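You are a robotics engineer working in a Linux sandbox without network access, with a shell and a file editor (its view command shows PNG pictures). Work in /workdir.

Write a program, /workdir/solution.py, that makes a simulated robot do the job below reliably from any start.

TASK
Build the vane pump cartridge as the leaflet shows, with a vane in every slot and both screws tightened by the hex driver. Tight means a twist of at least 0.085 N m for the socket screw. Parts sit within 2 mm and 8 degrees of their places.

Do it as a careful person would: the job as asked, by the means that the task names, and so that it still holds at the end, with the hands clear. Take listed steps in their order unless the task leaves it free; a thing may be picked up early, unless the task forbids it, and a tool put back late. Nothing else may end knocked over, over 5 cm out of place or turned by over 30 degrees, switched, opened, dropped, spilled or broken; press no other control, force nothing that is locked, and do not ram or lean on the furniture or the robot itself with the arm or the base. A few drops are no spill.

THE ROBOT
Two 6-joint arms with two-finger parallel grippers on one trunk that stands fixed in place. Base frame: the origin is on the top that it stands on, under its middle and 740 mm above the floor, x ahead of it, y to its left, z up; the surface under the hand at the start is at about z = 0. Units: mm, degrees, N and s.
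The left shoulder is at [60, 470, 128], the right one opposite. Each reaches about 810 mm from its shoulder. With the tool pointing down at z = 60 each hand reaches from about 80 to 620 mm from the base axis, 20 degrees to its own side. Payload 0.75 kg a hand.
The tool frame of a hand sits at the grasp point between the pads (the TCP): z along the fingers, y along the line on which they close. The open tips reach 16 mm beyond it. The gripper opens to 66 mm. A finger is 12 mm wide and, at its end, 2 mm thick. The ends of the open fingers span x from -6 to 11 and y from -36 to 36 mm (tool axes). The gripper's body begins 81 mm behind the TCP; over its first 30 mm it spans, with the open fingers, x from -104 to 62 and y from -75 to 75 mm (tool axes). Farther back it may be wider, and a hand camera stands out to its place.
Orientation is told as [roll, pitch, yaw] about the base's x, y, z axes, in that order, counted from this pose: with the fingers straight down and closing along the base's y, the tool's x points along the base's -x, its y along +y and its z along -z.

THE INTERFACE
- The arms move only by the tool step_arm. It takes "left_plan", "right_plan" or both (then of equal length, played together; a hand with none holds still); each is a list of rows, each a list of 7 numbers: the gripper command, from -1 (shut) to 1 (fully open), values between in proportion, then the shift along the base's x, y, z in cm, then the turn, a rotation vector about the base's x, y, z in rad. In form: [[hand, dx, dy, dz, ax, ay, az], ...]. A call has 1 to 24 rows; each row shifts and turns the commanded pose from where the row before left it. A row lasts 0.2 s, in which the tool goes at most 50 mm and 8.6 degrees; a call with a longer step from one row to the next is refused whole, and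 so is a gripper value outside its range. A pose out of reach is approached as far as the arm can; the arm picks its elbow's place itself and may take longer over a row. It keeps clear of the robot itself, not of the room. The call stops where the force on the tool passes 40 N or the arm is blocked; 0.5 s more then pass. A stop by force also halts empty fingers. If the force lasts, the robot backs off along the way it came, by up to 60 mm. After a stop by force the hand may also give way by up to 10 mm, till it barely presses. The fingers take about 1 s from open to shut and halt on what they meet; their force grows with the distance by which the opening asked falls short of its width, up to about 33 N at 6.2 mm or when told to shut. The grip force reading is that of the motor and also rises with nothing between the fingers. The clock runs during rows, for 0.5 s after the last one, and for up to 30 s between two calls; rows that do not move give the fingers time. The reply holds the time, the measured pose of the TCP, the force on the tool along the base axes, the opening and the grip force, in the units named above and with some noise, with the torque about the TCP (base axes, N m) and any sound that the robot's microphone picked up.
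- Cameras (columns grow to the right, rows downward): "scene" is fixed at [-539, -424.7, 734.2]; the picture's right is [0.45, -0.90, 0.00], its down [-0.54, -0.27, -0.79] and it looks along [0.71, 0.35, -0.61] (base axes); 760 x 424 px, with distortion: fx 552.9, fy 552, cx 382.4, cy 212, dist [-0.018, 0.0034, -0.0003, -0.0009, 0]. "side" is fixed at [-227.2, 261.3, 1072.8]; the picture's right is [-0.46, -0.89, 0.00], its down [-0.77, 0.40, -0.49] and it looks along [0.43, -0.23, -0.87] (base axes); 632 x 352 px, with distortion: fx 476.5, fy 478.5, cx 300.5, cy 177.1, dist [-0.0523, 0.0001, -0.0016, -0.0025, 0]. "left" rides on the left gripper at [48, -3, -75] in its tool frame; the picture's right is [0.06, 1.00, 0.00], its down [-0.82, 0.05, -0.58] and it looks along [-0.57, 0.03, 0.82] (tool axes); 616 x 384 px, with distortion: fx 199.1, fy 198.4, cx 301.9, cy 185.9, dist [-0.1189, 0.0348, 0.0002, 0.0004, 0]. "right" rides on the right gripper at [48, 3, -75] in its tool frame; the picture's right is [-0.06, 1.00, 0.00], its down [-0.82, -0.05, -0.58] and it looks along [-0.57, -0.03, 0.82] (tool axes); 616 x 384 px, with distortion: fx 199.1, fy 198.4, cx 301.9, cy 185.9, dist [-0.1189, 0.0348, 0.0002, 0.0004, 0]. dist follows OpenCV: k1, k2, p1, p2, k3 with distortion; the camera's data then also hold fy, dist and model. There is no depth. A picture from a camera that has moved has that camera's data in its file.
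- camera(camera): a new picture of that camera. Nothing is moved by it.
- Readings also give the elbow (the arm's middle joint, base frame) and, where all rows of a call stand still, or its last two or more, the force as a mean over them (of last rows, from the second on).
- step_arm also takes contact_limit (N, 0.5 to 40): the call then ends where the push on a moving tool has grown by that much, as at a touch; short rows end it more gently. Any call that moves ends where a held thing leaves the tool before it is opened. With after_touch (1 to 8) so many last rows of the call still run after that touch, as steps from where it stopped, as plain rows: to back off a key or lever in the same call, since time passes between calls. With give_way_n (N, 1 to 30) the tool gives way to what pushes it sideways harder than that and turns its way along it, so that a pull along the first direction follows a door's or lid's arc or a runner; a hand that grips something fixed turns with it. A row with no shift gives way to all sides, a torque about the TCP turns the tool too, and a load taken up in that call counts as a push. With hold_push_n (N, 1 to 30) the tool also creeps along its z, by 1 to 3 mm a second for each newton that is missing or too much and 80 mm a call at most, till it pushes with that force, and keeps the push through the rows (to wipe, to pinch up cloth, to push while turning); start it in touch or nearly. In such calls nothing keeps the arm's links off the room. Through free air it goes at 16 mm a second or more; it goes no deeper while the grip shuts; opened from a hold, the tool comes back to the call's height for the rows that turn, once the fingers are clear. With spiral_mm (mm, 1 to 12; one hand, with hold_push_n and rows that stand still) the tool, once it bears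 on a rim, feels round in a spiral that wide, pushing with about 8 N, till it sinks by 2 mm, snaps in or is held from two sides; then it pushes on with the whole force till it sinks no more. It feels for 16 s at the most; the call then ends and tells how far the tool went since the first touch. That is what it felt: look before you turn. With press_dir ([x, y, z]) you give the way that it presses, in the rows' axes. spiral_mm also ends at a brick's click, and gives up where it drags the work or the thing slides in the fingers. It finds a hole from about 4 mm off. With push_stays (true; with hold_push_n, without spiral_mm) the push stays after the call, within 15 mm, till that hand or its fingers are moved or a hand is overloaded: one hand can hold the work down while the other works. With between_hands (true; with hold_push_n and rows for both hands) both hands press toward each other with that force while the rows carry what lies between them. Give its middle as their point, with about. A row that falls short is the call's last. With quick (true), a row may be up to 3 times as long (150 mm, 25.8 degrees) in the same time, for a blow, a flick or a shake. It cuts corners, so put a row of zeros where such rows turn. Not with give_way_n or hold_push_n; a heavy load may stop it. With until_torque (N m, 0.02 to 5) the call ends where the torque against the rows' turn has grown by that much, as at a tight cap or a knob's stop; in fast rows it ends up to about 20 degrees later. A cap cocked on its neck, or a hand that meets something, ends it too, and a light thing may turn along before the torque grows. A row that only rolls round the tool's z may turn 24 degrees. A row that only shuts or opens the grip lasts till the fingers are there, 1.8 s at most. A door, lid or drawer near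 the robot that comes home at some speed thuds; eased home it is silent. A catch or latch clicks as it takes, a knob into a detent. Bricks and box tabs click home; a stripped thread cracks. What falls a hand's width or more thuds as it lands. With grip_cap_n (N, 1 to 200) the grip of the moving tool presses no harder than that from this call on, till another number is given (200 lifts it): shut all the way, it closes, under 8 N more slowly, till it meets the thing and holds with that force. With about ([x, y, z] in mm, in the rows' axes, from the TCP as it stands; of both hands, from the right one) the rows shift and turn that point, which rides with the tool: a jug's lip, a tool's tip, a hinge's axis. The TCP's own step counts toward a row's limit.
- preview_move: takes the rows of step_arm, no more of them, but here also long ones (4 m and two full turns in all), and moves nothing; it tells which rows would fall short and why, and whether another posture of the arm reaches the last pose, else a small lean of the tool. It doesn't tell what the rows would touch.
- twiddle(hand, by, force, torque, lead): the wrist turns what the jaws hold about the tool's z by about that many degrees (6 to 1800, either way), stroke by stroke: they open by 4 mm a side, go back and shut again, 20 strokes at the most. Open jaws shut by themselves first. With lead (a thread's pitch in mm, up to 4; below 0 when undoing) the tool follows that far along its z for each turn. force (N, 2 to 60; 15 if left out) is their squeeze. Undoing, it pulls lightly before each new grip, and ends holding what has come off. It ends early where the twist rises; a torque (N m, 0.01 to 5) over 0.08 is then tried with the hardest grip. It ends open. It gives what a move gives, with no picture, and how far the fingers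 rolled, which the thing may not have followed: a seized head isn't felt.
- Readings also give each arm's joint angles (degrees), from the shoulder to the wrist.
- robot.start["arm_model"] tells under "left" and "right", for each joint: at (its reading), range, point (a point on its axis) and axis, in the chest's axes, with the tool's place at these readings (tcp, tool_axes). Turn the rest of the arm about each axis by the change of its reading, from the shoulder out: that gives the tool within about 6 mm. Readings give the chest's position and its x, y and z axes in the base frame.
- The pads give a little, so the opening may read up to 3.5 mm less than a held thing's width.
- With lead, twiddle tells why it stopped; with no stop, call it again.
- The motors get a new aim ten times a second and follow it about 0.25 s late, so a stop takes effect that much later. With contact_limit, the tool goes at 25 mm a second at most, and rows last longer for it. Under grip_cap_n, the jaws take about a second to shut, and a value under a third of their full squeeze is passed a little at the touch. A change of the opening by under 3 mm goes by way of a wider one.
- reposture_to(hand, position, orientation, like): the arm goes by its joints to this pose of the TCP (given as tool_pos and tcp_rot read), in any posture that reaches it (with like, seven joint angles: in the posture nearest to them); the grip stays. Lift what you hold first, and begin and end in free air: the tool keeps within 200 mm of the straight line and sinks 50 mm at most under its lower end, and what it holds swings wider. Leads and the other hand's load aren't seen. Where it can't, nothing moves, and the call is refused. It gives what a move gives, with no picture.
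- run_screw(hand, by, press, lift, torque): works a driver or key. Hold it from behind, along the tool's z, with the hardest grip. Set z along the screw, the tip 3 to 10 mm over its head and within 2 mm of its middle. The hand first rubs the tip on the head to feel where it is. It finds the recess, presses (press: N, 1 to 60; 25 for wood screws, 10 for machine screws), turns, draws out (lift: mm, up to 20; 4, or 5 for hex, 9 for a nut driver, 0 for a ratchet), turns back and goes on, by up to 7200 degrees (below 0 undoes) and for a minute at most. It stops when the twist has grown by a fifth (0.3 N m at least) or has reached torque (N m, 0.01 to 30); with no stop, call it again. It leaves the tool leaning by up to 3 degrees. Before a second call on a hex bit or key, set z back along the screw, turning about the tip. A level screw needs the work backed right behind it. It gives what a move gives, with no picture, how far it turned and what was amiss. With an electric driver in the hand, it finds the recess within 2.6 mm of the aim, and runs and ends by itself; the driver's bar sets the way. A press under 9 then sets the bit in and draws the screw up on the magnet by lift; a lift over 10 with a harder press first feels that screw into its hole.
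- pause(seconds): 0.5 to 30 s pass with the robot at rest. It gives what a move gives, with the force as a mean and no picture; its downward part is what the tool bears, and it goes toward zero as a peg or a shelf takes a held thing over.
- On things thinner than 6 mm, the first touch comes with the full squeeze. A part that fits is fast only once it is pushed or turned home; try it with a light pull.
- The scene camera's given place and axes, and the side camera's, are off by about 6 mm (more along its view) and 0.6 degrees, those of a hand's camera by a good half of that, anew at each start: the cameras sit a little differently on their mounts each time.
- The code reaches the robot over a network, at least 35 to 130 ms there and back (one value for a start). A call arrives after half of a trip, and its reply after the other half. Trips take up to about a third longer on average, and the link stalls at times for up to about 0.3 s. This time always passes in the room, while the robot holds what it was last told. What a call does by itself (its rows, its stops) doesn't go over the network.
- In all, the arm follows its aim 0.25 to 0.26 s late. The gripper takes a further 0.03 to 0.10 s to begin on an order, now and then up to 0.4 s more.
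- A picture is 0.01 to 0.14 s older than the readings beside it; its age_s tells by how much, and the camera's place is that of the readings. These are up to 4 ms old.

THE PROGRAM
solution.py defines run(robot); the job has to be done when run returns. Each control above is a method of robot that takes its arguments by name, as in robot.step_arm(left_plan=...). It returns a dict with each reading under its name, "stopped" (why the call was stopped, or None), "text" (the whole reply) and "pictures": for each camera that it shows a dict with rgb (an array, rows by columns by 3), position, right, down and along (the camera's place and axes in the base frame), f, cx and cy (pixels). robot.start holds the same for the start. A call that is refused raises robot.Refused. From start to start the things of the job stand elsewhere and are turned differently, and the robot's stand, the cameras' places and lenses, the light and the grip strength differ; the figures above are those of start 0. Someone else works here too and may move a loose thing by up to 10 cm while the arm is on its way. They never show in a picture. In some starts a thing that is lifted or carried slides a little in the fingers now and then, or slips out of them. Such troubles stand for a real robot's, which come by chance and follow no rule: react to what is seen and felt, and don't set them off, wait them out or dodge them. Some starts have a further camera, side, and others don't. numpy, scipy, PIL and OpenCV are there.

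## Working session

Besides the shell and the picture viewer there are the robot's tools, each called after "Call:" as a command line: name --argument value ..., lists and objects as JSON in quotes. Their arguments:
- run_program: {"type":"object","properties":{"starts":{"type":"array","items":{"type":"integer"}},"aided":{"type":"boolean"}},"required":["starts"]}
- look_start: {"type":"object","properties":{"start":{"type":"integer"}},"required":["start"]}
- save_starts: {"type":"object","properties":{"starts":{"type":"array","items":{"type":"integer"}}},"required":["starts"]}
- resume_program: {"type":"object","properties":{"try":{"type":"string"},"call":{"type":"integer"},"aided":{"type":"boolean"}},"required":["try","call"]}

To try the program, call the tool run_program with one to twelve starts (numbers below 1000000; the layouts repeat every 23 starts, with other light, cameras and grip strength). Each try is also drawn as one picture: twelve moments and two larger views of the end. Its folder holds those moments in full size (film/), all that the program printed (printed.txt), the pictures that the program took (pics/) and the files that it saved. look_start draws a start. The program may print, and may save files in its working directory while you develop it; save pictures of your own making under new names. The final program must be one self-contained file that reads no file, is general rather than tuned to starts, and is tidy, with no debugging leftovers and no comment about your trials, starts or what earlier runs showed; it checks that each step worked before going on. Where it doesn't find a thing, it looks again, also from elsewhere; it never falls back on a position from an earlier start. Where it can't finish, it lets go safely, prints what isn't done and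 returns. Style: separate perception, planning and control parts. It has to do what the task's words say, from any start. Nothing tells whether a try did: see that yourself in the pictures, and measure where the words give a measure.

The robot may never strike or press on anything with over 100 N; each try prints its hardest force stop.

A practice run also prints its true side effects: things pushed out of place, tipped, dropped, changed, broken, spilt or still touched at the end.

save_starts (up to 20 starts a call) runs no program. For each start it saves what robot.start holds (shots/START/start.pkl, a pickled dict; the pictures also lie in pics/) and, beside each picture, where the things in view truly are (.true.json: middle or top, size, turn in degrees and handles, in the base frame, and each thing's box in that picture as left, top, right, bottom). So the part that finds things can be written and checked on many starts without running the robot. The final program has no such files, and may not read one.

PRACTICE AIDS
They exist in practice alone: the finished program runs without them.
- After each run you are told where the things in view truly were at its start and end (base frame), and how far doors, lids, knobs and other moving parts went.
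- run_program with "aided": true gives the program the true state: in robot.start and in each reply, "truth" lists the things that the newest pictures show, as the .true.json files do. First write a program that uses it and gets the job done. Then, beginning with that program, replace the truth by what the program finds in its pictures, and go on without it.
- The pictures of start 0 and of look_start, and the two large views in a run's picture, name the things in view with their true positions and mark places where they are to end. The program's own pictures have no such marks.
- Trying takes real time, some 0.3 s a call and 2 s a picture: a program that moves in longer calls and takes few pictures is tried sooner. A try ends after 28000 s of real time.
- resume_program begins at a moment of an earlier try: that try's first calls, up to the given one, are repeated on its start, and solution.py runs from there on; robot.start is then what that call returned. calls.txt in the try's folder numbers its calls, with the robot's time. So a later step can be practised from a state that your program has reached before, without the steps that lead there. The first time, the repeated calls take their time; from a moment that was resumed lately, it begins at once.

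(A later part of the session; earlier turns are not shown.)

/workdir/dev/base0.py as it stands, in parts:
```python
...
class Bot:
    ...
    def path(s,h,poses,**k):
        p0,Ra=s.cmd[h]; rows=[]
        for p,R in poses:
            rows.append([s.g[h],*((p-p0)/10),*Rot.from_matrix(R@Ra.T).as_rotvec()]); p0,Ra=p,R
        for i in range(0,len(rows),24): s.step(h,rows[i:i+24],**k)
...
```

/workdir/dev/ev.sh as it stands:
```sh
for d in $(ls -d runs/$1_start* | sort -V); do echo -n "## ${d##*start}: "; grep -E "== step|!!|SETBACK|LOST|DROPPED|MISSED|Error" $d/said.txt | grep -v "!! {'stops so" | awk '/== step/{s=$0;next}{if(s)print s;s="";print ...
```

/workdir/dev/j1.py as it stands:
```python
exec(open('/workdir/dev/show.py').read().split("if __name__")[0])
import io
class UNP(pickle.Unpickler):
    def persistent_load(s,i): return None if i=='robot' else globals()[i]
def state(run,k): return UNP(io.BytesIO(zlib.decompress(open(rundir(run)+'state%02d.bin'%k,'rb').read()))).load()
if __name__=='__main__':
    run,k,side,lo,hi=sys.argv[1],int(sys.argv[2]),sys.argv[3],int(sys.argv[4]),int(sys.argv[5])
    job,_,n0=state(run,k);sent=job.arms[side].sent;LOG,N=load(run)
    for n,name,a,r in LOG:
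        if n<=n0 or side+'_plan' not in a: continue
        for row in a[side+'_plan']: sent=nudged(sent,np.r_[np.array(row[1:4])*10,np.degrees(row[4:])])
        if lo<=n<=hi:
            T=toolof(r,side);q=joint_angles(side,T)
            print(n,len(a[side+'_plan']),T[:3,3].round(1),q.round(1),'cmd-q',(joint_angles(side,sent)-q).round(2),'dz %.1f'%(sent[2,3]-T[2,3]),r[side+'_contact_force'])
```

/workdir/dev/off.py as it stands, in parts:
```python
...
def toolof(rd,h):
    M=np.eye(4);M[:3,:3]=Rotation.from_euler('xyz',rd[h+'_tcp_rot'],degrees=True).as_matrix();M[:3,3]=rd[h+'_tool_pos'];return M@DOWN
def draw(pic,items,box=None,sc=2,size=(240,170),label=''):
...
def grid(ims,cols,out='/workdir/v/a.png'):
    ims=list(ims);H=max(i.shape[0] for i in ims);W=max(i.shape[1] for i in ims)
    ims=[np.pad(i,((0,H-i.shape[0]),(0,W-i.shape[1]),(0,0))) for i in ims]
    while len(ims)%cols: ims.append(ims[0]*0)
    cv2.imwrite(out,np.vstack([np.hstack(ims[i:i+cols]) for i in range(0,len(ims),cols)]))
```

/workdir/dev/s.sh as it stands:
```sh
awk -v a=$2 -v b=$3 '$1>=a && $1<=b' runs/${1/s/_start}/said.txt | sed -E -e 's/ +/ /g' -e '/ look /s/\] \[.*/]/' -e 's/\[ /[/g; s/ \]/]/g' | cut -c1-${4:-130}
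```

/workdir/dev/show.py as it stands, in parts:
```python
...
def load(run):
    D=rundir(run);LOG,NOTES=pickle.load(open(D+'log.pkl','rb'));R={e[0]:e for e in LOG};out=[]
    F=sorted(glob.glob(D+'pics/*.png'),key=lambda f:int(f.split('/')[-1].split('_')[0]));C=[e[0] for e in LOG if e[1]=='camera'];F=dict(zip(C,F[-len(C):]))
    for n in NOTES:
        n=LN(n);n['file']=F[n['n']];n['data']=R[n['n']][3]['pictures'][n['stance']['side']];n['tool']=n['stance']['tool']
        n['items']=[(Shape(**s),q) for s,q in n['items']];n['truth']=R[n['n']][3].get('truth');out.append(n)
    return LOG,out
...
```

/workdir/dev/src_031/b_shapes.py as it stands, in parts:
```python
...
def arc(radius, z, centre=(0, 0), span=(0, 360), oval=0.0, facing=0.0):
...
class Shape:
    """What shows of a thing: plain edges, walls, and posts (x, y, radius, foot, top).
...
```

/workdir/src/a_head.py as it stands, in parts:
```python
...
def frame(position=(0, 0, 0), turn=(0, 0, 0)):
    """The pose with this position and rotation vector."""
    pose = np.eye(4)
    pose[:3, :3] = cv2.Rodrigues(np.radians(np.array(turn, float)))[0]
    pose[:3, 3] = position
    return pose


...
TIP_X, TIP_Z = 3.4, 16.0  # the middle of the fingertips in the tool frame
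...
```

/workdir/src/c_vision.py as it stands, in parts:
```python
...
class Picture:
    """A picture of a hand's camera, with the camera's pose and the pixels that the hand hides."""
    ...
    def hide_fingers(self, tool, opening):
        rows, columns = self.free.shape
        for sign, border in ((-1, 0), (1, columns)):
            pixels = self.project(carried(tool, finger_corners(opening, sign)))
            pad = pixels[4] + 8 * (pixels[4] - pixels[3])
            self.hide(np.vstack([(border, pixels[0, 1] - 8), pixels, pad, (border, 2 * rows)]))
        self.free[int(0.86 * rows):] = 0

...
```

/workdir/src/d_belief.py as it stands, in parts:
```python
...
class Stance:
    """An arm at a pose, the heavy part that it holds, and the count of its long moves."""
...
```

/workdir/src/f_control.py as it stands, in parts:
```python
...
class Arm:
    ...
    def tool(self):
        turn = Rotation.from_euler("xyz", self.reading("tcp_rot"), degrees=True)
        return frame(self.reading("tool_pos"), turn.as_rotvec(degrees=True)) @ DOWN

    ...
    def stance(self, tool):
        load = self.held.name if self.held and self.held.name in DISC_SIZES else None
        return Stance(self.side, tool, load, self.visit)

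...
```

```bash
cd /workdir && cat src/a_head.py src/d_x_bench.py src/z_dev.py; cat dev/c0.py dev/off.py
```

```text
"""Builds the vane pump cartridge with two arms.

The leaflet's order is: port plate, two pins, rotor, cam ring, ten vanes, top
plate, two screws. The hex driver then tightens the screws and is put back.

PERCEPTION  fits edge models of the parts to the pictures of the hand cameras
            and learns from each fit how far the arms' readings are off.
PLANNING    picks hands, grips and ways that are in reach and clear.
CONTROL     brings the soft arms to a pose by their readings, grips and presses.
THE JOB     takes the steps in order and checks each one before the next.

Lengths are in mm, angles in degrees; a pose is a 4 x 4 matrix.
"""
import itertools
from collections import Counter
from contextlib import suppress
from dataclasses import dataclass, field
from functools import cached_property, partial

import cv2
import numpy as np
from numpy.linalg import inv, norm
from scipy.linalg import solve_triangular
from scipy.spatial.transform import Rotation


class Trouble(Exception):
    """The job cannot be finished."""


class Setback(Exception):
    """An attempt at a step failed; the step can be tried again."""


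class Lost(Setback):
    """The named thing is not where it was."""


class Dropped(Setback):
    """The thing in the hand has left the fingers."""


# ============================================================================
# GEOMETRY
# ============================================================================

UP = np.array([0.0, 0.0, 1.0])
DOWN = np.diag([-1.0, 1.0, -1.0, 1.0])  # the tool's axes with the fingers straight down


def frame(position=(0, 0, 0), turn=(0, 0, 0)):
    """The pose with this position and rotation vector."""
    pose = np.eye(4)
    pose[:3, :3] = cv2.Rodrigues(np.radians(np.array(turn, float)))[0]
    pose[:3, 3] = position
    return pose


def upright(x=0.0, y=0.0, z=0.0, yaw=0.0):
    return frame((x, y, z), (0, 0, yaw))


def nudged(pose, step):
    """The pose shifted by step[:3] and turned about its own origin by step[3:], in outer axes."""
    result = frame(pose[:3, 3] + step[:3], step[3:])
    result[:3, :3] = result[:3, :3] @ pose[:3, :3]
    return result


def step_between(start, end):
    """The step that nudges one pose into the other."""
    turn = Rotation.from_matrix(end[:3, :3] @ start[:3, :3].T).as_rotvec(degrees=True)
    return np.r_[end[:3, 3] - start[:3, 3], turn]


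def apart(pose, other, shift, turn):
    """Tells whether two poses differ by more than a level shift or a turn about the vertical."""
    step = step_between(pose, other)
    return norm(step[:2]) > shift or abs(step[5]) > turn


def offset(pose, other):
    """How far two poses of a disc differ in place and in tilt, as a length."""
    return norm((pose - other)[:3, 2:] * (DISC_RADIUS, 1))


def raised(pose, height):
    return upright(z=height) @ pose


def turned(pose, yaw):
    return nudged(pose, np.r_[0, 0, 0, 0, 0, yaw])


def carried(pose, points):
    """Points given in the pose's frame, in the outer frame."""
    return np.asarray(points) @ pose[:3, :3].T + pose[:3, 3]


def polar(radius, angle):
    angle = np.radians(angle)
    return np.stack([radius * np.cos(angle), radius * np.sin(angle)], -1)


def bearing(vector):
    return float(np.degrees(np.arctan2(vector[1], vector[0])))


def yaw_of(pose):
    return bearing(pose[:, 0])


def flattened(pose):
    """The pose standing upright on the bench."""
    return upright(*pose[:2, 3], 0, yaw_of(pose))


def wrapped(angle, period=360.0):
    return (angle + period / 2) % period - period / 2


def symmetric_range(half, step):
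    count = int(half / step)
    return step * np.arange(-count, count + 1)


def box_points(xs, ys, zs, step):
    axes = [np.linspace(low, high, 2 + int((high - low) / step)) for low, high in (xs, ys, zs)]
    points = np.array(list(itertools.product(*axes)))
    return points[((points == points[0]) | (points == points[-1])).any(1)]


def cylinder_points(radius, foot, top):
    return np.vstack([np.c_[polar(radius, np.arange(0, 360, 20)), np.full(18, z)] for z in (foot, top)])


# ============================================================================
# THE PARTS (each in its own frame: origin under its middle, z up)
# ============================================================================

DISC_RADIUS = 42.0
PORT_HEIGHT, SHAFT_RADIUS, SHAFT_TOP = 14.0, 8.0, 32.0
ROTOR_RADIUS, RING_HEIGHT = 23.45, 20.0
BORE_RADIUS, BORE_OVAL = 25.5, 1.5
FLANGE_HEIGHT, HUB_RADIUS, HUB_TOP = 10.0, 17.75, 23.0
RING_TOP = PORT_HEIGHT + RING_HEIGHT
STACK_TOP = RING_TOP + FLANGE_HEIGHT
PIN_HOLES = polar(34.3, np.array([45.0, 225.0]))
SCREW_HOLES = polar(34.3, np.array([120.0, 300.0]))
SLOT_ANGLES = 36.0 * np.arange(10)

PIN_RADIUS, PIN_LENGTH = 4.0, 40.0
VANE_WIDTH, VANE_THICKNESS, VANE_HEIGHT = 11.0, 3.0, 20.0
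SCREW_LENGTH, SHANK_LENGTH, SHANK_RADIUS, HEAD_RADIUS = 42.0, 36.0, 3.0, 5.0
DRIVER_LENGTH, BIT_LENGTH, BIT_RADIUS, HANDLE_RADIUS = 134.0, 62.0, 2.8, 12.0

SOCKET_FLOOR = 4.0  # pins, vanes, screws and the driver stand this high in their holes
TRAY_SIZE, BLOCK_SIZE = (170.0, 72.0, 10.0), (210.0, 45.0, 18.0)
VANE_SOCKETS = [upright(34.0 * i, y, SOCKET_FLOOR, 90) for y in (-21, 21) for i in range(-2, 3)]
PIN_SOCKETS = [upright(x, 0, SOCKET_FLOOR) for x in (-85, -47)]
SCREW_SOCKETS = [upright(x, 0, SOCKET_FLOOR) for x in (-9, 29)]
DRIVER_SOCKET = upright(85, 0, SOCKET_FLOOR)
COLLAR_RADIUS, COLLAR_TOP = 8.4, 34.0

BODIES = {  # convex pieces that hold each part
    "port plate": [cylinder_points(DISC_RADIUS + 0.7, 0, PORT_HEIGHT)],
    "pin": [cylinder_points(PIN_RADIUS, 0, PIN_LENGTH)],
    "rotor": [cylinder_points(ROTOR_RADIUS + 0.5, 0, RING_HEIGHT)],
    "cam ring": [cylinder_points(DISC_RADIUS + 0.7, 0, RING_HEIGHT)],
    "vane": [box_points((-VANE_WIDTH / 2, VANE_WIDTH / 2), (-VANE_THICKNESS / 2, VANE_THICKNESS / 2),
                        (0, VANE_HEIGHT), 30)],
    "top plate": [cylinder_points(DISC_RADIUS + 0.7, 0, FLANGE_HEIGHT),
                  cylinder_points(HUB_RADIUS, FLANGE_HEIGHT, HUB_TOP)],
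    "screw": [cylinder_points(SHANK_RADIUS, 0, SHANK_LENGTH),
              cylinder_points(HEAD_RADIUS, SHANK_LENGTH, SCREW_LENGTH)],
    "hex driver": [cylinder_points(BIT_RADIUS, 0, BIT_LENGTH),
                   cylinder_points(HANDLE_RADIUS, BIT_LENGTH + 4, DRIVER_LENGTH)],
}


# ============================================================================
# THE ARMS' KINEMATICS
# ============================================================================

SHOULDERS = {"left": np.array([60.0, 470.0, 128.0]), "right": np.array([60.0, -470.0, 128.0])}
UPPER_ARM, ELBOW_OFFSET, FOREARM, HAND_LENGTH = 305.94, 11.31, 300.0, 200.0
JOINT_LOW = np.array([-175.0, -104.0, 2.0, -175.0, -105.0, -175.0])
JOINT_HIGH = np.array([175.0, 70.0, 178.0, 175.0, 126.0, 175.0])
TIP_X, TIP_Z = 3.4, 16.0  # the middle of the fingertips in the tool frame


def wrist_of(tool):
    return tool[:3, 3] - HAND_LENGTH * tool[:3, 2]


def joint_angles(side, tool):
    """Waist, shoulder, elbow, forearm roll, wrist pitch and wrist roll for a tool pose."""
    wrist = wrist_of(tool) - SHOULDERS[side]
    span = norm(wrist)
    at_shoulder, at_elbow = np.degrees(np.arccos(np.clip(
        [(UPPER_ARM ** 2 + span ** 2 - FOREARM ** 2) / (2 * UPPER_ARM * span),
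         (UPPER_ARM ** 2 + FOREARM ** 2 - span ** 2) / (2 * UPPER_ARM * FOREARM)], -1, 1)))
    waist = bearing(wrist)
    shoulder = bearing((wrist[2], norm(wrist[:2]))) - at_shoulder - ELBOW_OFFSET
    elbow = 180 - at_elbow + ELBOW_OFFSET
    hand = (upright(yaw=waist) @ frame(turn=(0, shoulder + elbow - 90, 0))).T @ tool
    return np.array([waist, shoulder, elbow, bearing((-hand[2, 2], hand[1, 2])),
                     bearing((hand[0, 2], norm(hand[1:3, 2]))), bearing((-hand[0, 0], hand[0, 1]))])


def by_turns(centres, axes, point):
    """How a pose at the point is nudged by a degree about each of the axes, as columns."""
    axes = axes / norm(axes, axis=1, keepdims=True)
    return np.c_[np.radians(np.cross(axes, point - centres)), axes].T


def joint_jacobian(side, tool, point):
    waist, shoulder = joint_angles(side, tool)[:2]
    upper = upright(*SHOULDERS[side], waist) @ frame(turn=(0, shoulder + ELBOW_OFFSET, 0))
    elbow, wrist = carried(upper, (0, 0, UPPER_ARM)), wrist_of(tool)
    axes = np.array([(0, 0, 1), upper[:3, 1], upper[:3, 1], wrist - elbow,
                     np.cross(wrist - elbow, tool[:3, 2]), tool[:3, 2]])
    return by_turns(np.array([SHOULDERS[side], SHOULDERS[side], elbow, wrist, wrist, wrist]), axes, point)


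# ============================================================================
# PERCEPTION: THE STATE OF THE BENCH
# ============================================================================

THINGS = ("screw block", "vane block", "port plate", "cam ring", "rotor", "top plate")
STOCKED_IN = {"pin": "screw block", "screw": "screw block", "hex driver": "screw block", "vane": "vane block"}
FAIR_MERIT = 0.45
PUSHED = np.diag([8.0, 8.0, 0, 0, 0, 8.0]) ** 2  # the covariance of a thing that has had a push
UNSEATED = (2.5, 0.8, 0.8)  # a thing that is this much higher or more tilted than it can be does not lie flat
HANDLE_PATCH = [(0, 0, z) for z in range(76, 122, 15)]
TELLTALES = {"pin": Shape(2 * SHAPES["pin"].edges, posts=SHAPES["pin"].posts),
             "screw": Shape(2 * SHAPES["screw"].edges), "rotor": ROTOR_BORE + ROTOR_SLOTS,
             "cam ring": RING_FACE, "top plate": TOP_FACE}


def shows_at(picture, kind, pose):
    """Tells whether a part is seen at this pose. A slot with no vane in it is dark."""
    if kind == "vane":
        def tone(y):
            return np.median(picture.colours(carried(pose, [(x, y, VANE_HEIGHT) for x in range(-3, 4)]))[:, 2])
        return max(map(tone, (-0.5, 0, 0.5))) > 0.55 * min(map(tone, (-4, 4)))
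    if kind == "hex driver":
        return np.median(picture.tint[picture.index(picture.project(carried(pose, HANDLE_PATCH)))]) > ORANGE[0]
    covariance = np.diag([0.8, 0.8, 1.0, 0.5, 0.5, 0.5]) ** 2
    return refine(picture, TELLTALES[kind], pose, covariance, pose, (4, 3, 2, 1.5)).share > 0.4


class Bench:
    """Where things stand, what is left in the blocks and what is built on the port plate."""

    def __init__(self):
        self.belief = Belief()
        self.places = {}
        self.homes = {}  # where each thing was last found by a search
        self.stock = {"pin": list(PIN_SOCKETS), "screw": list(SCREW_SOCKETS),
                      "vane": list(VANE_SOCKETS), "hex driver": [DRIVER_SOCKET]}
        self.built = {name: [] for name in ("pin", "rotor", "cam ring", "vane", "top plate", "screw")}
        self.spin = 0.0  # the rotor's turn on the port plate

    def looks(self, name):
        if name == "port plate":
            return self._cartridge_looks()
        if name in DISC_SIZES:
            patch = {"cam ring": (34, RING_HEIGHT), "rotor": (18, RING_HEIGHT), "top plate": (28, FLANGE_HEIGHT)}
            return Looks(SHAPES[name], DISC_SIZES[name], 36 if name == "rotor" else 180,
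                         [(patch_ring(*patch[name]), STEEL)])
        shape = sum((SHAPES[kind].at(socket) for kind, block in STOCKED_IN.items() if block == name
                     for socket in self.stock[kind]), SHAPES[name])
        length, width, height = TRAY_SIZE if name == "vane block" else BLOCK_SIZE
        patches = [(patch_rows(length, width / 2 - 7, height), BLUE)]
        if name == "screw block" and self.stock["hex driver"]:
            patches.append((carried(DRIVER_SOCKET, HANDLE_PATCH), ORANGE))
        return Looks(shape, length / 2, 180 if name == "vane block" else 360, patches)

    def _cartridge_looks(self):
        on_plate = upright(z=PORT_HEIGHT)
        if self.built["top plate"]:
            shape = (SHAPES["top plate"].at(upright(z=RING_TOP))
                     + Shape([arc(DISC_RADIUS, z, facing=1) for z in (0, PORT_HEIGHT)]))
            return Looks(shape, DISC_RADIUS, 180, [(patch_ring(28, STACK_TOP), STEEL)])
        shape, face, tint = SHAPES["port plate"], PORT_HEIGHT, BRASS
        if self.built["cam ring"]:
            shape, face, tint = (RING_FACE + disc_wall(RING_HEIGHT, 41.9)).at(on_plate), RING_TOP, STEEL
        for seat in self.built["pin"]:
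            shape += Shape(SHAPES["pin"].edges, posts=[(0, 0, PIN_RADIUS, face - seat[2, 3], PIN_LENGTH - 1)]).at(seat)
        if self.built["rotor"]:
            shape += ROTOR_BORE.at(on_plate)
        return Looks(shape, DISC_RADIUS, 180, [(patch_ring(29, face), tint)])

    def pose(self, name):
        """Where a thing most likely truly is."""
        pose = self.belief.expect(Sighting(None, self.places[name]))[0]
        return pose if self.has_fallen(name) else flattened(pose)

    def has_fallen(self, name):
        return name in self.places and self.places[name].fallen

    def expect(self, stance, name):
        return self.belief.expect(Sighting(stance, self.places[name]))

    def is_strange(self, stance, name):
        """Tells whether an arm is unsure of the bench's height in this stance."""
        return self.expect(stance, name)[1][2, 2] > 1.3 ** 2

    def learn(self, stance, name, fit):
        """Takes in a fit; a thing that turns up far from its place gets a new one."""
        blank, fallen = Place(flattened(fit.pose), np.zeros(2)), self.has_fallen(name)
        pose = blank.pose @ inv(self.belief.expect(Sighting(stance, blank))[0]) @ fit.pose
        if fallen or name not in self.places or apart(self.places[name].pose, flattened(pose), 12, 5):
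            self.places[name] = Place(pose if fallen else flattened(pose), fallen=fallen)
        expected, covariance = self.expect(stance, name)
        surprise = step_between(expected, fit.pose)
        if (surprise ** 2 > 12 * np.diag(covariance))[[0, 1, 5]].any():
            self.places[name].loosen(norm(surprise[:2]), abs(surprise[5]))
        self.belief.learn(Sighting(stance, self.places[name]), fit)

    def track(self, picture, name):
        """The fit of a thing near where it is expected, or None."""
        looks = self.looks(name)
        expected, covariance = self.expect(picture.stance, name)
        fit = locate(picture, looks.shape, expected, 2 * covariance, looks.size)
        if fit.share < FINE_SHARE:
            fit = better(fit, [locate(picture, looks.shape, expected, 4 * covariance + PUSHED, looks.size)])
        if looks.size == DISC_RADIUS and not picture.stance.load:
            fit = better(fit, [rightly_turned(picture, looks, fit, covariance)], margin=1.02)
        say('  look', name, fit.hits, fit.shown, step_between(expected, fit.pose), np.sqrt(np.diag(covariance)))  # dev
        note(picture, [(looks.shape, fit.pose)], name)  # dev
        excess = abs(step_between(expected, fit.pose)) - 3 * np.sqrt(np.diag(covariance))
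        excused = self.has_fallen(name) or (self.is_strange(picture.stance, name) and fit.share > FINE_SHARE)
        if fit.share < FAIR_SHARE or fit.hits < 30 or ((excess[2:5] > UNSEATED).any() and not excused):
            return None
        self.learn(picture.stance, name, fit)
        return fit

    def top_of(self, picture, name):
        """The middle of a disc's upper face, as it lies in this picture."""
        self.track(picture, name)
        face, _ = self.looks(name).patches[0]
        return carried(self.expect(picture.stance, name)[0], face.mean(0))

    def find(self, pictures, name):
        """Seeks a thing all over the pictures; tells whether it was found."""
        looks = self.looks(name)
        if self.has_fallen(name):
            discs = [self.top_of(pictures[0], other) for other in DISC_SIZES if other in self.places and other != name]
            merit, picture, fit = find_fallen(pictures[0], looks, self.pose(name)[:2, 3], discs)
        else:
            taken = [self.pose(other)[:2, 3] for other in self.places if other != name]
            merit, picture, fit = find_standing(pictures, looks, taken)
        say('  find', name, round(merit, 2), fit and (fit.hits, fit.shown, fit.pose[:3, 3], fit.pose[:2, 2], round(yaw_of(fit.pose))))  # dev
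        if fit and self.has_fallen(name): note(picture, [(looks.shape, fit.pose)], 'fallen')  # dev
        if merit < FAIR_MERIT:
            return False
        if name in self.places:
            turn = yaw_of(self.places[name].pose) - yaw_of(fit.pose)
            fit.pose = fit.pose @ upright(yaw=turn - wrapped(turn, looks.period))
        self.learn(picture.stance, name, fit)
        for other in pictures:
            if other is not picture and other.shows(fit.pose[:3, 3]) and norm((other.camera - fit.pose)[:2, 3]) < 260:
                self.track(other, name)
        if not self.has_fallen(name):
            self.homes[name] = self.pose(name)
        return True

    def track_spin(self, picture, plate):
        """Follows the rotor's turn; tells whether its slots show where they should."""
        turn, fit = best_turn(picture, ROTOR_SLOTS, plate @ upright(z=PORT_HEIGHT, yaw=self.spin), 18)
        say('  spin', round(self.spin + turn, 1), fit.hits, fit.shown)  # dev
        if fit.share > GOOD_SHARE:
            self.spin += turn
        return fit.share > GOOD_SHARE


import pickle, base64, traceback, zlib, time, io
np.set_printoptions(suppress=True, precision=2, linewidth=250)
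BIAS = {}; DOUBT = []; DROP = {}; LOG = []; NOTES = []; SAID = []
def say(*a):
    SAID.append('%4d ' % REC.n + ' '.join(map(str, a)))
class Rec:
    def __init__(s, r): s.r = r; s.start = r.start; s.Refused = r.Refused; s.n = 0; s.truth = []
    def __getattr__(s, name):
        def f(**k):
            r = getattr(s.r, name)(**k); s.n += 1
            q = {a: v for a, v in r.items() if a != 'text'}; s.truth = r.get('truth', [])
            q['pictures'] = {c: {a: v for a, v in d.items() if a != 'rgb'} for c, d in r.get('pictures', {}).items()}
            LOG.append((s.n, name, k, q))
            bad = {a: v for a, v in r.items() if v and not a.startswith(('left_', 'right_', 'chest', 'left joints', 'right joints', 'stopped ', 'stops so')) and a not in ('t', 'text', 'truth', 'pictures', 'taken')}
            if bad: say('   !!', bad)
            return r
        return f
def sabotage(job, arm, kind):
    if DROP.get(kind):
        arm.follow([upright(*DROP[kind].pop(0)) @ arm.aim]); p = arm.tool @ arm.held.pose; arm.grip(min(66, arm.opening + 12)); raise Dropped(kind, p)
def screws(): return [(int(t['centre'][2]), int(t['yaw'])) for t in REC.truth if t['name'] in ('port plate', 'socket screw')]
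def note(picture, items, tag=''):
    NOTES.append(dict(n=picture.n, tag=tag, stance=vars(picture.stance), camera=picture.camera, free=zlib.compress(np.packbits(picture.free).tobytes()), opening=picture.opening,
        held=getattr(picture, 'held', None), items=[(vars(s), p) for s, p in items]))
_pi = Picture.hide_fingers
def _hf(s, tool, opening): s.n = REC.n; s.opening = opening; _pi(s, tool, opening)
Picture.hide_fingers = _hf
class PK(pickle.Pickler):
    def persistent_id(s, o):
        if isinstance(o, Rec): return 'robot'
        if isinstance(o, type) and globals().get(o.__name__) is o: return o.__name__
class UNP(pickle.Unpickler):
    def persistent_load(s, i): return REC if i == 'robot' else globals()[i]
def dumps(o):
    b = io.BytesIO(); PK(b).dump(o); return b.getvalue()
def slim(job):
    for k in ('pictures', 'truth', 'text'): job.link.readings.pop(k, None)
def run(robot):
    global REC
    REC = Rec(robot); first = 0; t0 = time.time(); c0 = time.process_time()
    if STATE: job, first, REC.n = UNP(io.BytesIO(zlib.decompress(base64.b64decode(STATE)))).load()
    else: job = Job(REC)
    if STATE: job.__dict__ = {**vars(Job(REC)), **vars(job)}; job.bench.__dict__ = {**vars(Bench()), **vars(job.bench)}
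    if STATE:
        for o in job.bench.belief.sightings + list(job.bench.places.values()) + [q.place for q in job.bench.belief.sightings]: o.doubt = o.doubt[[0, -1]]
        if job.place_of_work is None and first > 2: job.place_of_work = job.bench.pose('port plate')
    try:
        i = words = 0; BEFORE(job)
        for i, (words, f) in enumerate(job.steps()):
            if i < first: continue
            if i >= LAST: break
            say('== step', i, words, 't', job.link.readings['t'])
            job.persist(f)
            slim(job); open('state%02d.bin' % (i + 1), 'wb').write(zlib.compress(dumps((job, i + 1, REC.n))))
        say('== end t', job.link.readings['t']); print('done', REC.n, job.link.readings['t'])
        EXTRA(job)
    except Exception as e: say(traceback.format_exc()); print('FAILED', i, words, REC.n, repr(e))
    print('real %d cpu %d' % (time.time() - t0, time.process_time() - c0))
    open('said.txt', 'w').write('\n'.join(SAID) + '\n')
    pickle.dump((LOG, NOTES), open('log.pkl', 'wb'))
def EXTRA(job): pass
def BEFORE(job): pass
# collect after-step pictures
exec(open('/workdir/dev/j1.py').read().split("if __name__==")[0].replace('.split("if __name__")[0])','.split("if __"+"name__")[0])'))
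KINDS=[(k,n) for k,c in LEAFLET for n in range(c)]
def after_steps(run):
    LOG,N=load(run);out=[]
    for k in range(3,24):
        try: job,_,n0=state(run,k)
        except Exception as e: continue
        b=job.bench
        cnt=sum(len(v) for v in b.built.values())
        ns=[n for n in N if n['n']==n0 and n['tag']=='port plate']
        if ns and cnt and (not out or out[-1][0]!=cnt): out.append((cnt,ns[-1],b))
    return out
import glob,pickle,time,sys
for f in sorted(glob.glob('/workdir/src/[a-y]_*.py')): exec(compile(open(f).read(),f,'exec'))
np.set_printoptions(suppress=True,precision=2,linewidth=200)
def toolof(rd,h):
    M=np.eye(4);M[:3,:3]=Rotation.from_euler('xyz',rd[h+'_tcp_rot'],degrees=True).as_matrix();M[:3,3]=rd[h+'_tool_pos'];return M@DOWN
def draw(pic,items,box=None,sc=2,size=(240,170),label=''):
    if box is None:
        c=pic.project(carried(items[0][1],(0,0,15))) ;x=int(np.clip(c[0]-size[0]/2,0,616-size[0]));y=int(np.clip(c[1]-size[1]/2,0,384-size[1]));box=(x,y,x+size[0],y+size[1])
    im=np.uint8(255*(pic.rgb/255)**.75)[box[1]:box[3],box[0]:box[2],::-1];im=cv2.resize(np.ascontiguousarray(im),None,fx=sc,fy=sc,interpolation=cv2.INTER_CUBIC)
    for (shape,pose),col in zip(items,((0,0,255),(0,255,0),(255,0,255))*9):
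        P,_=pic.samples(shape,pose)
        for (u,v),s in zip(pic.project(P),pic.shows(P)): cv2.circle(im,(int((u-box[0]+.5)*sc),int((v-box[1]+.5)*sc)),0 if sc<3 else 1,col if s else (255,255,0),-1)
    cv2.putText(im,label,(3,14),0,.45,(0,255,255),1)
    return im
def grid(ims,cols,out='/workdir/v/a.png'):
    ims=list(ims);H=max(i.shape[0] for i in ims);W=max(i.shape[1] for i in ims)
    ims=[np.pad(i,((0,H-i.shape[0]),(0,W-i.shape[1]),(0,0))) for i in ims]
    while len(ims)%cols: ims.append(ims[0]*0)
    cv2.imwrite(out,np.vstack([np.hstack(ims[i:i+cols]) for i in range(0,len(ims),cols)]))
```

```bash
cd /workdir && cat > dev/r1.py <<'E'
exec(open('/workdir/dev/c0.py').read());VERB=0
out=[]
for D in sorted(glob.glob('/workdir/runs/03[125]_start*')):
    run=os.path.basename(D) if 'os' in globals() else D.split('/')[-1]
    if not glob.glob(D+'/log.pkl'): continue
    LOG,N=load(run)
    for n in N:
        h=n.get('held')
        if h and h['name'] in('screw','pin','vane'):
            out.append(dict(run=run,n=n['n'],tag=n['tag'],file=n['file'],data=n['data'],camera=n['camera'],stance=n['stance'],opening=n['opening'],held=h,plate=n['items'][0][1] if n['items'] else None))
pickle.dump(out,open('/workdir/dev/heldset.pkl','wb'));print(len(out),Counter((o['held']['name'],o['tag']) for o in out))
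for o in out:
    if o['tag']=='missed' and o['held']['name']!='vane': print(o['run'],o['n'],o['held']['name'])
E
time python3 dev/r1.py
cat > dev/r0.py <<'E'
exec(open('/workdir/dev/off.py').read())
def say(*a): pass
def note(*a): pass
H=pickle.load(open('/workdir/dev/heldset.pkl','rb'))
def pic_of(o):
    d=dict(o['data']);d['rgb']=cv2.imread(o['file'])[...,::-1]
    p=Picture(d,o['camera'],Stance(**o['stance']));p.hide_fingers(p.stance.tool,o['opening']);return p
E
cat > dev/r2.py <<'E'
exec(open('/workdir/dev/r0.py').read())
S=Shape([arc(3,0,facing=1),arc(4.8,42)],posts=[(0,0,3,0,36)],drums=[(0,0,5,36,42)])
L=[o for o in H if o['held']['name']=='screw' and o['run'].startswith('035') and o['tag']!='missed']
seen=Counter();ims=[]
for o in L:
    seen[o['run']]+=1
    if seen[o['run']]>2: continue
    p=pic_of(o);ims.append(draw(p,[(S,p.stance.tool@o['held']['pose'])],(278,105,338,178),3.2,label=o['run'][9:]+' %d'%o['n']))
grid(ims[:24],6)
E
python3 dev/r2.py
```

```text
671 Counter({('vane', 'port plate'): 418, ('pin', 'port plate'): 126, ('screw', 'port plate'): 86, ('vane', 'missed'): 34, ('screw', 'missed'): 6, ('pin', 'missed'): 1})
031_start37 127 pin
035_start27 494 screw
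035_start27 509 screw
035_start27 517 screw
035_start27 524 screw
035_start27 540 screw
035_start27 549 screw
real	0m2.922s
user	0m2.893s
sys	0m0.173s
```

View /workdir/v/a.png

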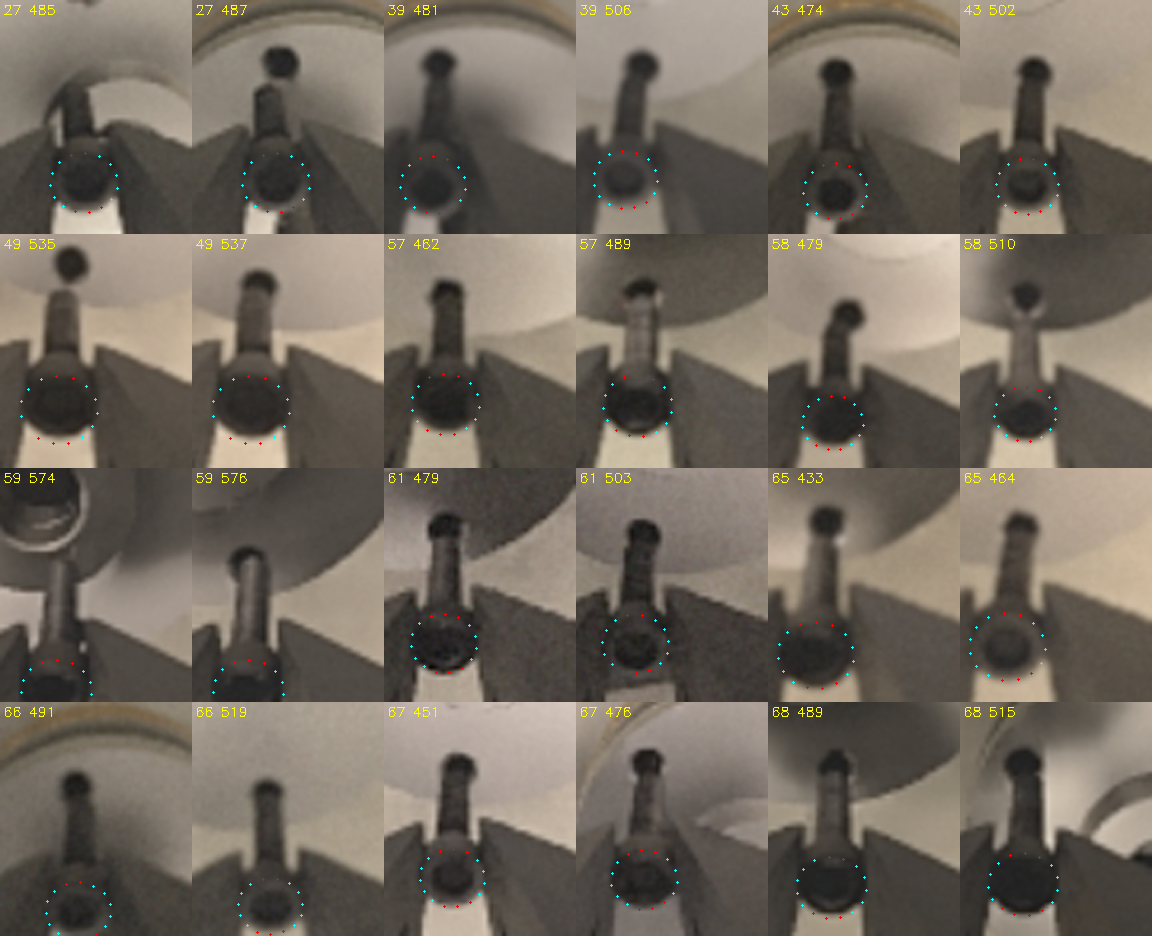

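```bash
cd /workdir && for r in 031 032; do bash dev/ev.sh $r | grep -o "\[[0-9]* vane \][^[]*" | cut -c1-80 | sort | awk '{print $1}' | uniq -c; done; bash dev/s.sh 035s61 262 330 200; cat dev/m1.py; python3 dev/m1.py 035s61 035s43 035s59 035s66 035s49
```

```text
      2 [12
      2 [14
      2 [15
      1 [16
      1 [7
      1 [9
      1 [10
      1 [11
      3 [12
      1 [14
      1 [15
 262 settled 0 [0.68 -1.33 1.69 0.97 -0.09 -0.05]
 263 look vane block 155 161 [0.28 -0. 0.42 -0.37 0.02 0.12]
 264 settled 1 [0.56 -0.43 0.35 -0.2 -0.06 0.08]
 265 look vane block 148 155 [0.29 0.01 0.04 -0.16 -0.02 0.02]
 267 settled 2 [-0.46 -0.11 -0.94 0.04 -0.01 0.06]
 269 settled 2 [0.18 0.18 0.41 0.14 -0.08 0.12]
 270 gripped 1.8 32.6 [0.05 -0.24 -0.61 -0.15 -0.02 0.18]
 271 INSERT vane 1
 273 settled 1 [0.95 0.43 -0.09 -0.21 0.13 0.18]
 274 look port plate 202 268 [0.16 -0.11 0.09 0.08 -0.18 -0.1]
 274 spin 3.6 92 154
 277 settled 3 [-0.24 -0.06 0.26 -0.09 0.04 0.05]
 279 lowered 14.2 4.0 9.7 [2.6, 6.0, 15.0]
 279 MISSED vane True
 282 settled 1 [0.47 0.91 1.86 0.22 -0.03 0.07]
 283 look port plate 197 265 [0.05 0.04 0.22 -0.04 -0.16 -0.11]
 283 spin 2.7 70 147
 286 settled 3 [-0.11 0.43 -1.06 -0.11 0.08 0.04]
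 288 lowered 15.6 5.6 11.3 [2.4, 3.7, 15.0]
 288 MISSED vane True
 291 settled 1 [0.41 0.19 1.94 -0. -0. -0.24]
 292 look port plate 208 265 [-0.2 0.15 -0.16 0.13 0.11 0.06]
 292 spin 3.5 95 151
 296 settled 4 [-0.17 -0.39 -0. -0.27 0.01 0.01]
 298 lowered 14.5 4.3 10.1 [2.0, 3.4, 14.2]
 298 MISSED vane True
 301 settled 1 [-0.1 0.49 1. 0.04 -0.07 0.23]
 302 look port plate 196 265 [0.12 0.44 0.39 0.17 -0.01 -0.17]
 302 spin 3.4 85 147
 304 settled 2 [-0.28 -0.39 0.5 0.18 0.03 0.04]
 306 lowered 14.0 3.9 9.9 [2.1, 4.2, 13.2]
 306 MISSED vane True
 309 settled 1 [0.32 1.37 -0. -0.23 0.11 -0.13]
 310 look port plate 202 265 [-0.22 -0.59 0.11 0.12 0.08 0.01]
 310 spin 3.8 97 150
 312 settled 2 [0.21 -0.34 -0.08 0.21 -0.05 -0.05]
 314 lowered 14.6 4.4 10.3 [1.4, 4.9, 14.2]
 314 MISSED vane True
 317 settled 1 [1.25 0.05 0.41 -0.4 0.12 0.19]
 318 look port plate 210 270 [0.43 0.22 -0.19 0.01 -0.08 0.1]
 318 spin 4.4 92 155
 321 settled 3 [0.41 0.03 -0.31 0.11 -0.07 0.05]
 324 lowered 14.8 15.1 14.8 [0.6, 1.7, 3.9]
 328 settled 1 [0.92 1.1 2.87 0.19 -0.12 0.2]
 329 look port plate 251 322 [-0.44 0.27 -0.07 0.07 -0.01 -0.35]
 329 spin 2.3 107 160
 329 == step 12 fit vane 6 of 10 t 539.4
 329 TAKE vane right 0 0
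src=open('/workdir/dev/show.py').read().split("if __name__")[0];exec(src)
ims=[]
for run in sys.argv[1].split(','):
    LOG,N=load(run)
    for n in N:
        if n['tag']=='missed' and n['held'] and n['held']['name']=='vane':
            ims.append(draw(n['pic'],[(SHAPES['vane'],n['tool']@n['held']['pose'])] if len(sys.argv)>2 else [],(265,115,345,195),4,label=run+' '+str(n['n'])))
grid(ims[:20],5)
```

View /workdir/v/a.png

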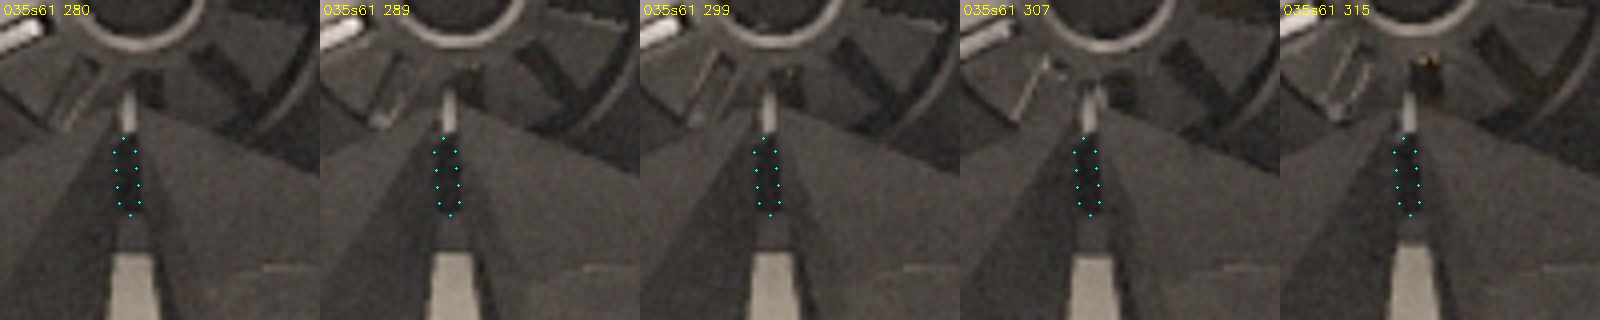

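```bash
cd /workdir && cat dev/m6.py; cat > dev/m7.py <<'E'
exec(open('/workdir/dev/c0.py').read());VERB=0
LOG,N=load(sys.argv[1]);lo,hi=int(sys.argv[2]),int(sys.argv[3]);ref=None
for n,name,k,q in LOG:
    if lo<=n<=hi and name=='step_arm':
        side='left' if 'left_plan' in k else 'right'
        T=toolof(q,side)@frame((TIP_X,0,28))
        if ref is None: ref=T
        P=np.array(k[side+'_plan']);s=P[:,1:].sum(0)
        print(n,len(P),'foot in tool axes',(inv(ref)@T)[:3,3],'cmd',ref[:3,:3].T@(10*s[:3]+np.cross(s[3:],T[:3,2]*28)),q[side+'_joint angles'],q[side+'_contact_force'])
print(ref)
E
python3 dev/m7.py 035s61 273 325
```

```text
exec(open('/workdir/dev/c0.py').read());VERB=0
import re
OK=[]
for run in sys.argv[1].split(','):
    LOG,N=load(run);R={e[0]:e for e in LOG};L=open(rundir(run)+'said.txt').read().splitlines();st=0
    for i,l in enumerate(L):
        m=re.search(r'== step (\d+)',l)
        if m: st=int(m[1])
        if 7<=st<=16 and 'lowered' in l and 'ettled' in L[i-1].lower():
            n0,n1=int(L[i-1].split()[0]),int(l.split()[0]);miss='MISSED' in L[i+1]
            side='left' if 'left_plan' in R[n1][2] else 'right'
            T=[toolof(R[n][3],side)@frame((3.4,0,28)) for n in range(n0,n1+1)]
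            e=np.array(re.search(r'\[(.*)\]',L[i-1])[1].split(),float);e=-T[0][:3,:3].T@e[:3]
            d=[(inv(T[0])@t)[:3,3] for t in T[1:]]
            if miss: print(run,n0,st,side[0],'yaw %4d'%(bearing(T[0][:,1])-90),'hover',e.round(1),'then',*[x.round(1) for x in d],'F',R[n0+1][3][side+'_contact_force'])
            else: OK.append(np.r_[e,d[0],d[-1]])
OK=np.array(OK);print(len(OK),OK.mean(0),OK.std(0))
273 5 foot in tool axes [-0.  0.  0.] cmd [ 1.94  2.53 11.59] [73.0, 29.5, 0.0, 77.8, 1.2, 73.4, -111.3] [1.3, 1.5, 5.1]
275 5 foot in tool axes [ 1.97 -0.16  6.26] cmd [ 1.19 -0.21  5.48] [72.8, 30.3, 0.0, 77.7, 1.2, 73.0, -111.5] [0.5, 1.4, 4.3]
276 5 foot in tool axes [1.7  0.33 4.86] cmd [-0.53 -0.06 -0.51] [72.9, 30.1, 0.0, 77.8, 1.0, 73.1, -111.4] [0.8, 1.8, 4.9]
277 5 foot in tool axes [ 1.46 -0.29  5.77] cmd [-0.35 -0.4   0.46] [72.9, 30.1, 0.0, 78.0, 1.1, 72.7, -111.4] [0.7, 1.7, 5.0]
278 3 foot in tool axes [ 1.75 -0.5   9.46] cmd [-0.03  0.06  6.  ] [72.9, 30.4, 0.0, 78.3, 1.1, 72.1, -111.4] [1.5, 3.4, 9.4]
279 2 foot in tool axes [ 2.06 -1.48  9.74] cmd [-0.02  0.04  3.7 ] [72.9, 30.3, 0.0, 78.5, 1.1, 71.6, -111.4] [2.6, 6.0, 15.0]
281 3 foot in tool axes [  1.19  -1.16 -15.63] cmd [  0.65  -4.32 -48.98] [72.9, 29.1, 0.0, 75.5, 1.1, 76.3, -111.3] [0.6, 1.0, -6.9]
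282 5 foot in tool axes [0.57 0.63 1.89] cmd [-1.42  5.31 34.96] [72.9, 29.9, 0.0, 77.6, 1.1, 73.6, -111.3] [0.8, 0.0, 3.8]
284 5 foot in tool axes [ 1.56 -0.98  4.35] cmd [ 0.61 -0.94  3.54] [73.0, 29.9, 0.0, 78.0, 1.0, 72.6, -111.2] [0.4, 2.0, 5.2]
285 5 foot in tool axes [0.7  0.01 5.99] cmd [-0.26  0.45  0.73] [73.0, 30.3, 0.0, 77.8, 1.1, 73.1, -111.2] [0.3, 3.2, 3.5]
286 5 foot in tool axes [1.25 0.11 4.37] cmd [ 0.34 -0.24 -0.38] [72.9, 29.9, 0.0, 78.1, 1.0, 72.7, -111.2] [0.5, 1.8, 4.7]
287 2 foot in tool axes [ 1.39 -0.32  9.66] cmd [-0.02  0.06  6.  ] [72.9, 30.3, 0.0, 78.4, 1.0, 72.0, -111.2] [1.1, 2.7, 8.1]
288 2 foot in tool axes [ 1.96 -1.54  9.94] cmd [-0.02  0.06  5.3 ] [72.9, 30.2, 0.0, 78.7, 1.0, 71.4, -111.2] [2.4, 3.7, 15.0]
290 4 foot in tool axes [  0.56  -0.4  -16.72] cmd [  0.61  -4.31 -50.55] [73.0, 28.8, 0.0, 75.7, 1.0, 76.2, -111.1] [0.8, 1.8, -6.8]
291 5 foot in tool axes [ 0.66 -0.18  1.88] cmd [-0.8   4.44 35.91] [73.0, 29.9, 0.0, 77.6, 1.0, 73.4, -111.4] [1.2, 1.8, 3.8]
293 5 foot in tool axes [ 0.44 -0.22  5.19] cmd [0.37 0.27 3.6 ] [73.0, 30.1, 0.0, 78.0, 1.1, 72.9, -111.5] [0.6, 2.5, 4.2]
294 5 foot in tool axes [0.27 0.63 6.7 ] cmd [0.42 0.2  0.2 ] [73.0, 30.1, 0.0, 78.2, 1.1, 72.8, -111.2] [-0.2, -1.3, 3.9]
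295 5 foot in tool axes [ 0.96 -0.57  5.08] cmd [ 0.55 -0.39 -0.85] [73.0, 30.1, 0.0, 77.8, 1.1, 73.0, -111.3] [0.7, 2.6, 5.6]
296 5 foot in tool axes [ 1.24 -0.3   5.47] cmd [0.06 0.46 0.29] [72.9, 29.9, 0.0, 78.2, 1.1, 72.5, -111.4] [-0.1, 0.9, 3.8]
297 3 foot in tool axes [ 1.39 -0.42  9.56] cmd [-0.02  0.06  6.  ] [72.9, 30.2, 0.0, 78.6, 1.1, 71.8, -111.4] [1.6, 5.3, 8.7]
298 2 foot in tool axes [ 1.9  -1.34  9.74] cmd [-0.02  0.04  4.1 ] [72.9, 30.1, 0.0, 78.7, 1.1, 71.4, -111.4] [2.0, 3.4, 14.2]
300 4 foot in tool axes [  0.9   -0.74 -15.83] cmd [  0.65  -4.3  -49.32] [72.9, 28.9, 0.0, 75.8, 1.1, 76.1, -111.4] [0.8, 0.9, -7.2]
301 5 foot in tool axes [0.98 0.07 0.98] cmd [-1.31  4.67 35.04] [72.9, 29.8, 0.0, 77.5, 1.1, 73.6, -111.2] [0.4, 1.9, 5.2]
303 5 foot in tool axes [ 1.54 -0.13  5.47] cmd [ 0.66 -1.42  4.36] [72.9, 30.1, 0.0, 77.9, 1.1, 72.8, -111.2] [-0.2, 1.2, 3.9]
304 5 foot in tool axes [ 1.96 -1.75  5.85] cmd [ 0.07 -0.88 -0.09] [72.9, 30.5, 0.0, 77.3, 1.1, 73.2, -111.2] [0.0, 2.0, 4.6]
305 2 foot in tool axes [ 2.15 -1.82  9.74] cmd [-0.02  0.05  6.  ] [72.9, 30.7, 0.0, 77.8, 1.1, 72.4, -111.1] [0.7, 2.7, 8.4]
306 2 foot in tool axes [ 2.46 -2.85  9.73] cmd [-0.01  0.04  3.9 ] [72.9, 30.7, 0.0, 77.8, 1.0, 72.1, -111.1] [2.1, 4.2, 13.2]
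308 3 foot in tool axes [  1.52  -2.84 -15.25] cmd [  0.64  -4.29 -49.23] [72.9, 29.6, 0.0, 74.7, 1.0, 76.8, -111.0] [0.8, 1.7, -6.7]
309 5 foot in tool axes [ 0.61  0.49 -0.12] cmd [-1.78  6.36 34.53] [72.9, 29.4, 0.0, 78.0, 1.1, 73.2, -111.4] [0.5, 2.0, 4.7]
311 5 foot in tool axes [ 1.12 -0.71  5.28] cmd [-0.53 -0.61  5.46] [72.9, 30.2, 0.0, 77.8, 1.1, 72.9, -111.3] [0.3, 1.7, 5.1]
312 5 foot in tool axes [-0.09 -0.49  5.3 ] cmd [-0.72  0.4   0.09] [73.1, 30.2, 0.0, 77.8, 1.1, 73.0, -111.1] [0.8, 0.8, 5.2]
313 3 foot in tool axes [ 0.09 -0.95  9.59] cmd [-0.02  0.05  6.  ] [73.1, 30.4, 0.0, 78.2, 1.1, 72.2, -111.1] [-0.2, 3.4, 8.8]
314 2 foot in tool axes [ 0.26 -1.39  9.68] cmd [-0.02  0.04  4.3 ] [73.1, 30.3, 0.0, 78.5, 1.1, 71.8, -111.0] [1.4, 4.9, 14.2]
316 4 foot in tool axes [ -0.63  -0.58 -14.89] cmd [  0.64  -4.35 -49.46] [73.1, 29.0, 0.0, 75.7, 1.1, 76.3, -110.9] [0.9, 1.7, -6.1]
317 5 foot in tool axes [-0.44 -0.27  0.3 ] cmd [ 0.15  4.76 33.97] [73.1, 29.3, 0.0, 78.2, 1.1, 72.9, -110.9] [0.2, 2.7, 4.5]
319 5 foot in tool axes [2.66 0.39 5.25] cmd [2.6 0.5 5. ] [72.7, 30.2, 0.0, 77.8, 1.1, 73.1, -111.7] [0.9, 2.1, 4.6]
320 5 foot in tool axes [ 2.89 -0.23  5.33] cmd [-0.34 -0.15  0.1 ] [72.7, 30.1, 0.0, 78.0, 1.1, 72.6, -111.3] [0.7, 1.5, 5.5]
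321 5 foot in tool axes [1.76 0.19 5.07] cmd [-0.5   0.3   0.02] [72.8, 30.1, 0.0, 77.9, 1.1, 73.0, -111.4] [1.5, 2.1, 4.7]
322 2 foot in tool axes [ 1.65  0.7  10.47] cmd [-0.02  0.05  6.  ] [72.8, 30.4, 0.0, 78.5, 1.1, 72.2, -111.4] [0.9, 1.3, 5.3]
323 2 foot in tool axes [ 1.82  0.12 16.47] cmd [-0.02  0.05  5.4 ] [72.8, 30.8, 0.0, 79.0, 1.2, 71.2, -111.4] [1.4, 1.9, 4.0]
324 2 foot in tool axes [ 1.78  0.4  20.17] cmd [-0.01  0.03  3.41] [72.8, 31.0, 0.0, 79.3, 1.2, 70.6, -111.4] [0.6, 1.7, 3.9]
325 1 foot in tool axes [ 2.09  1.03 20.17] cmd [0. 0. 0.] [72.7, 31.0, 0.0, 79.3, 1.3, 70.7, -111.4] [-0.7, -2.2, -1.1]
[[  1.     0.07  -0.02 200.37]
 [  0.07  -1.    -0.01  -6.46]
 [ -0.02   0.01  -1.    42.43]
 [  0.     0.     0.     1.  ]]
```

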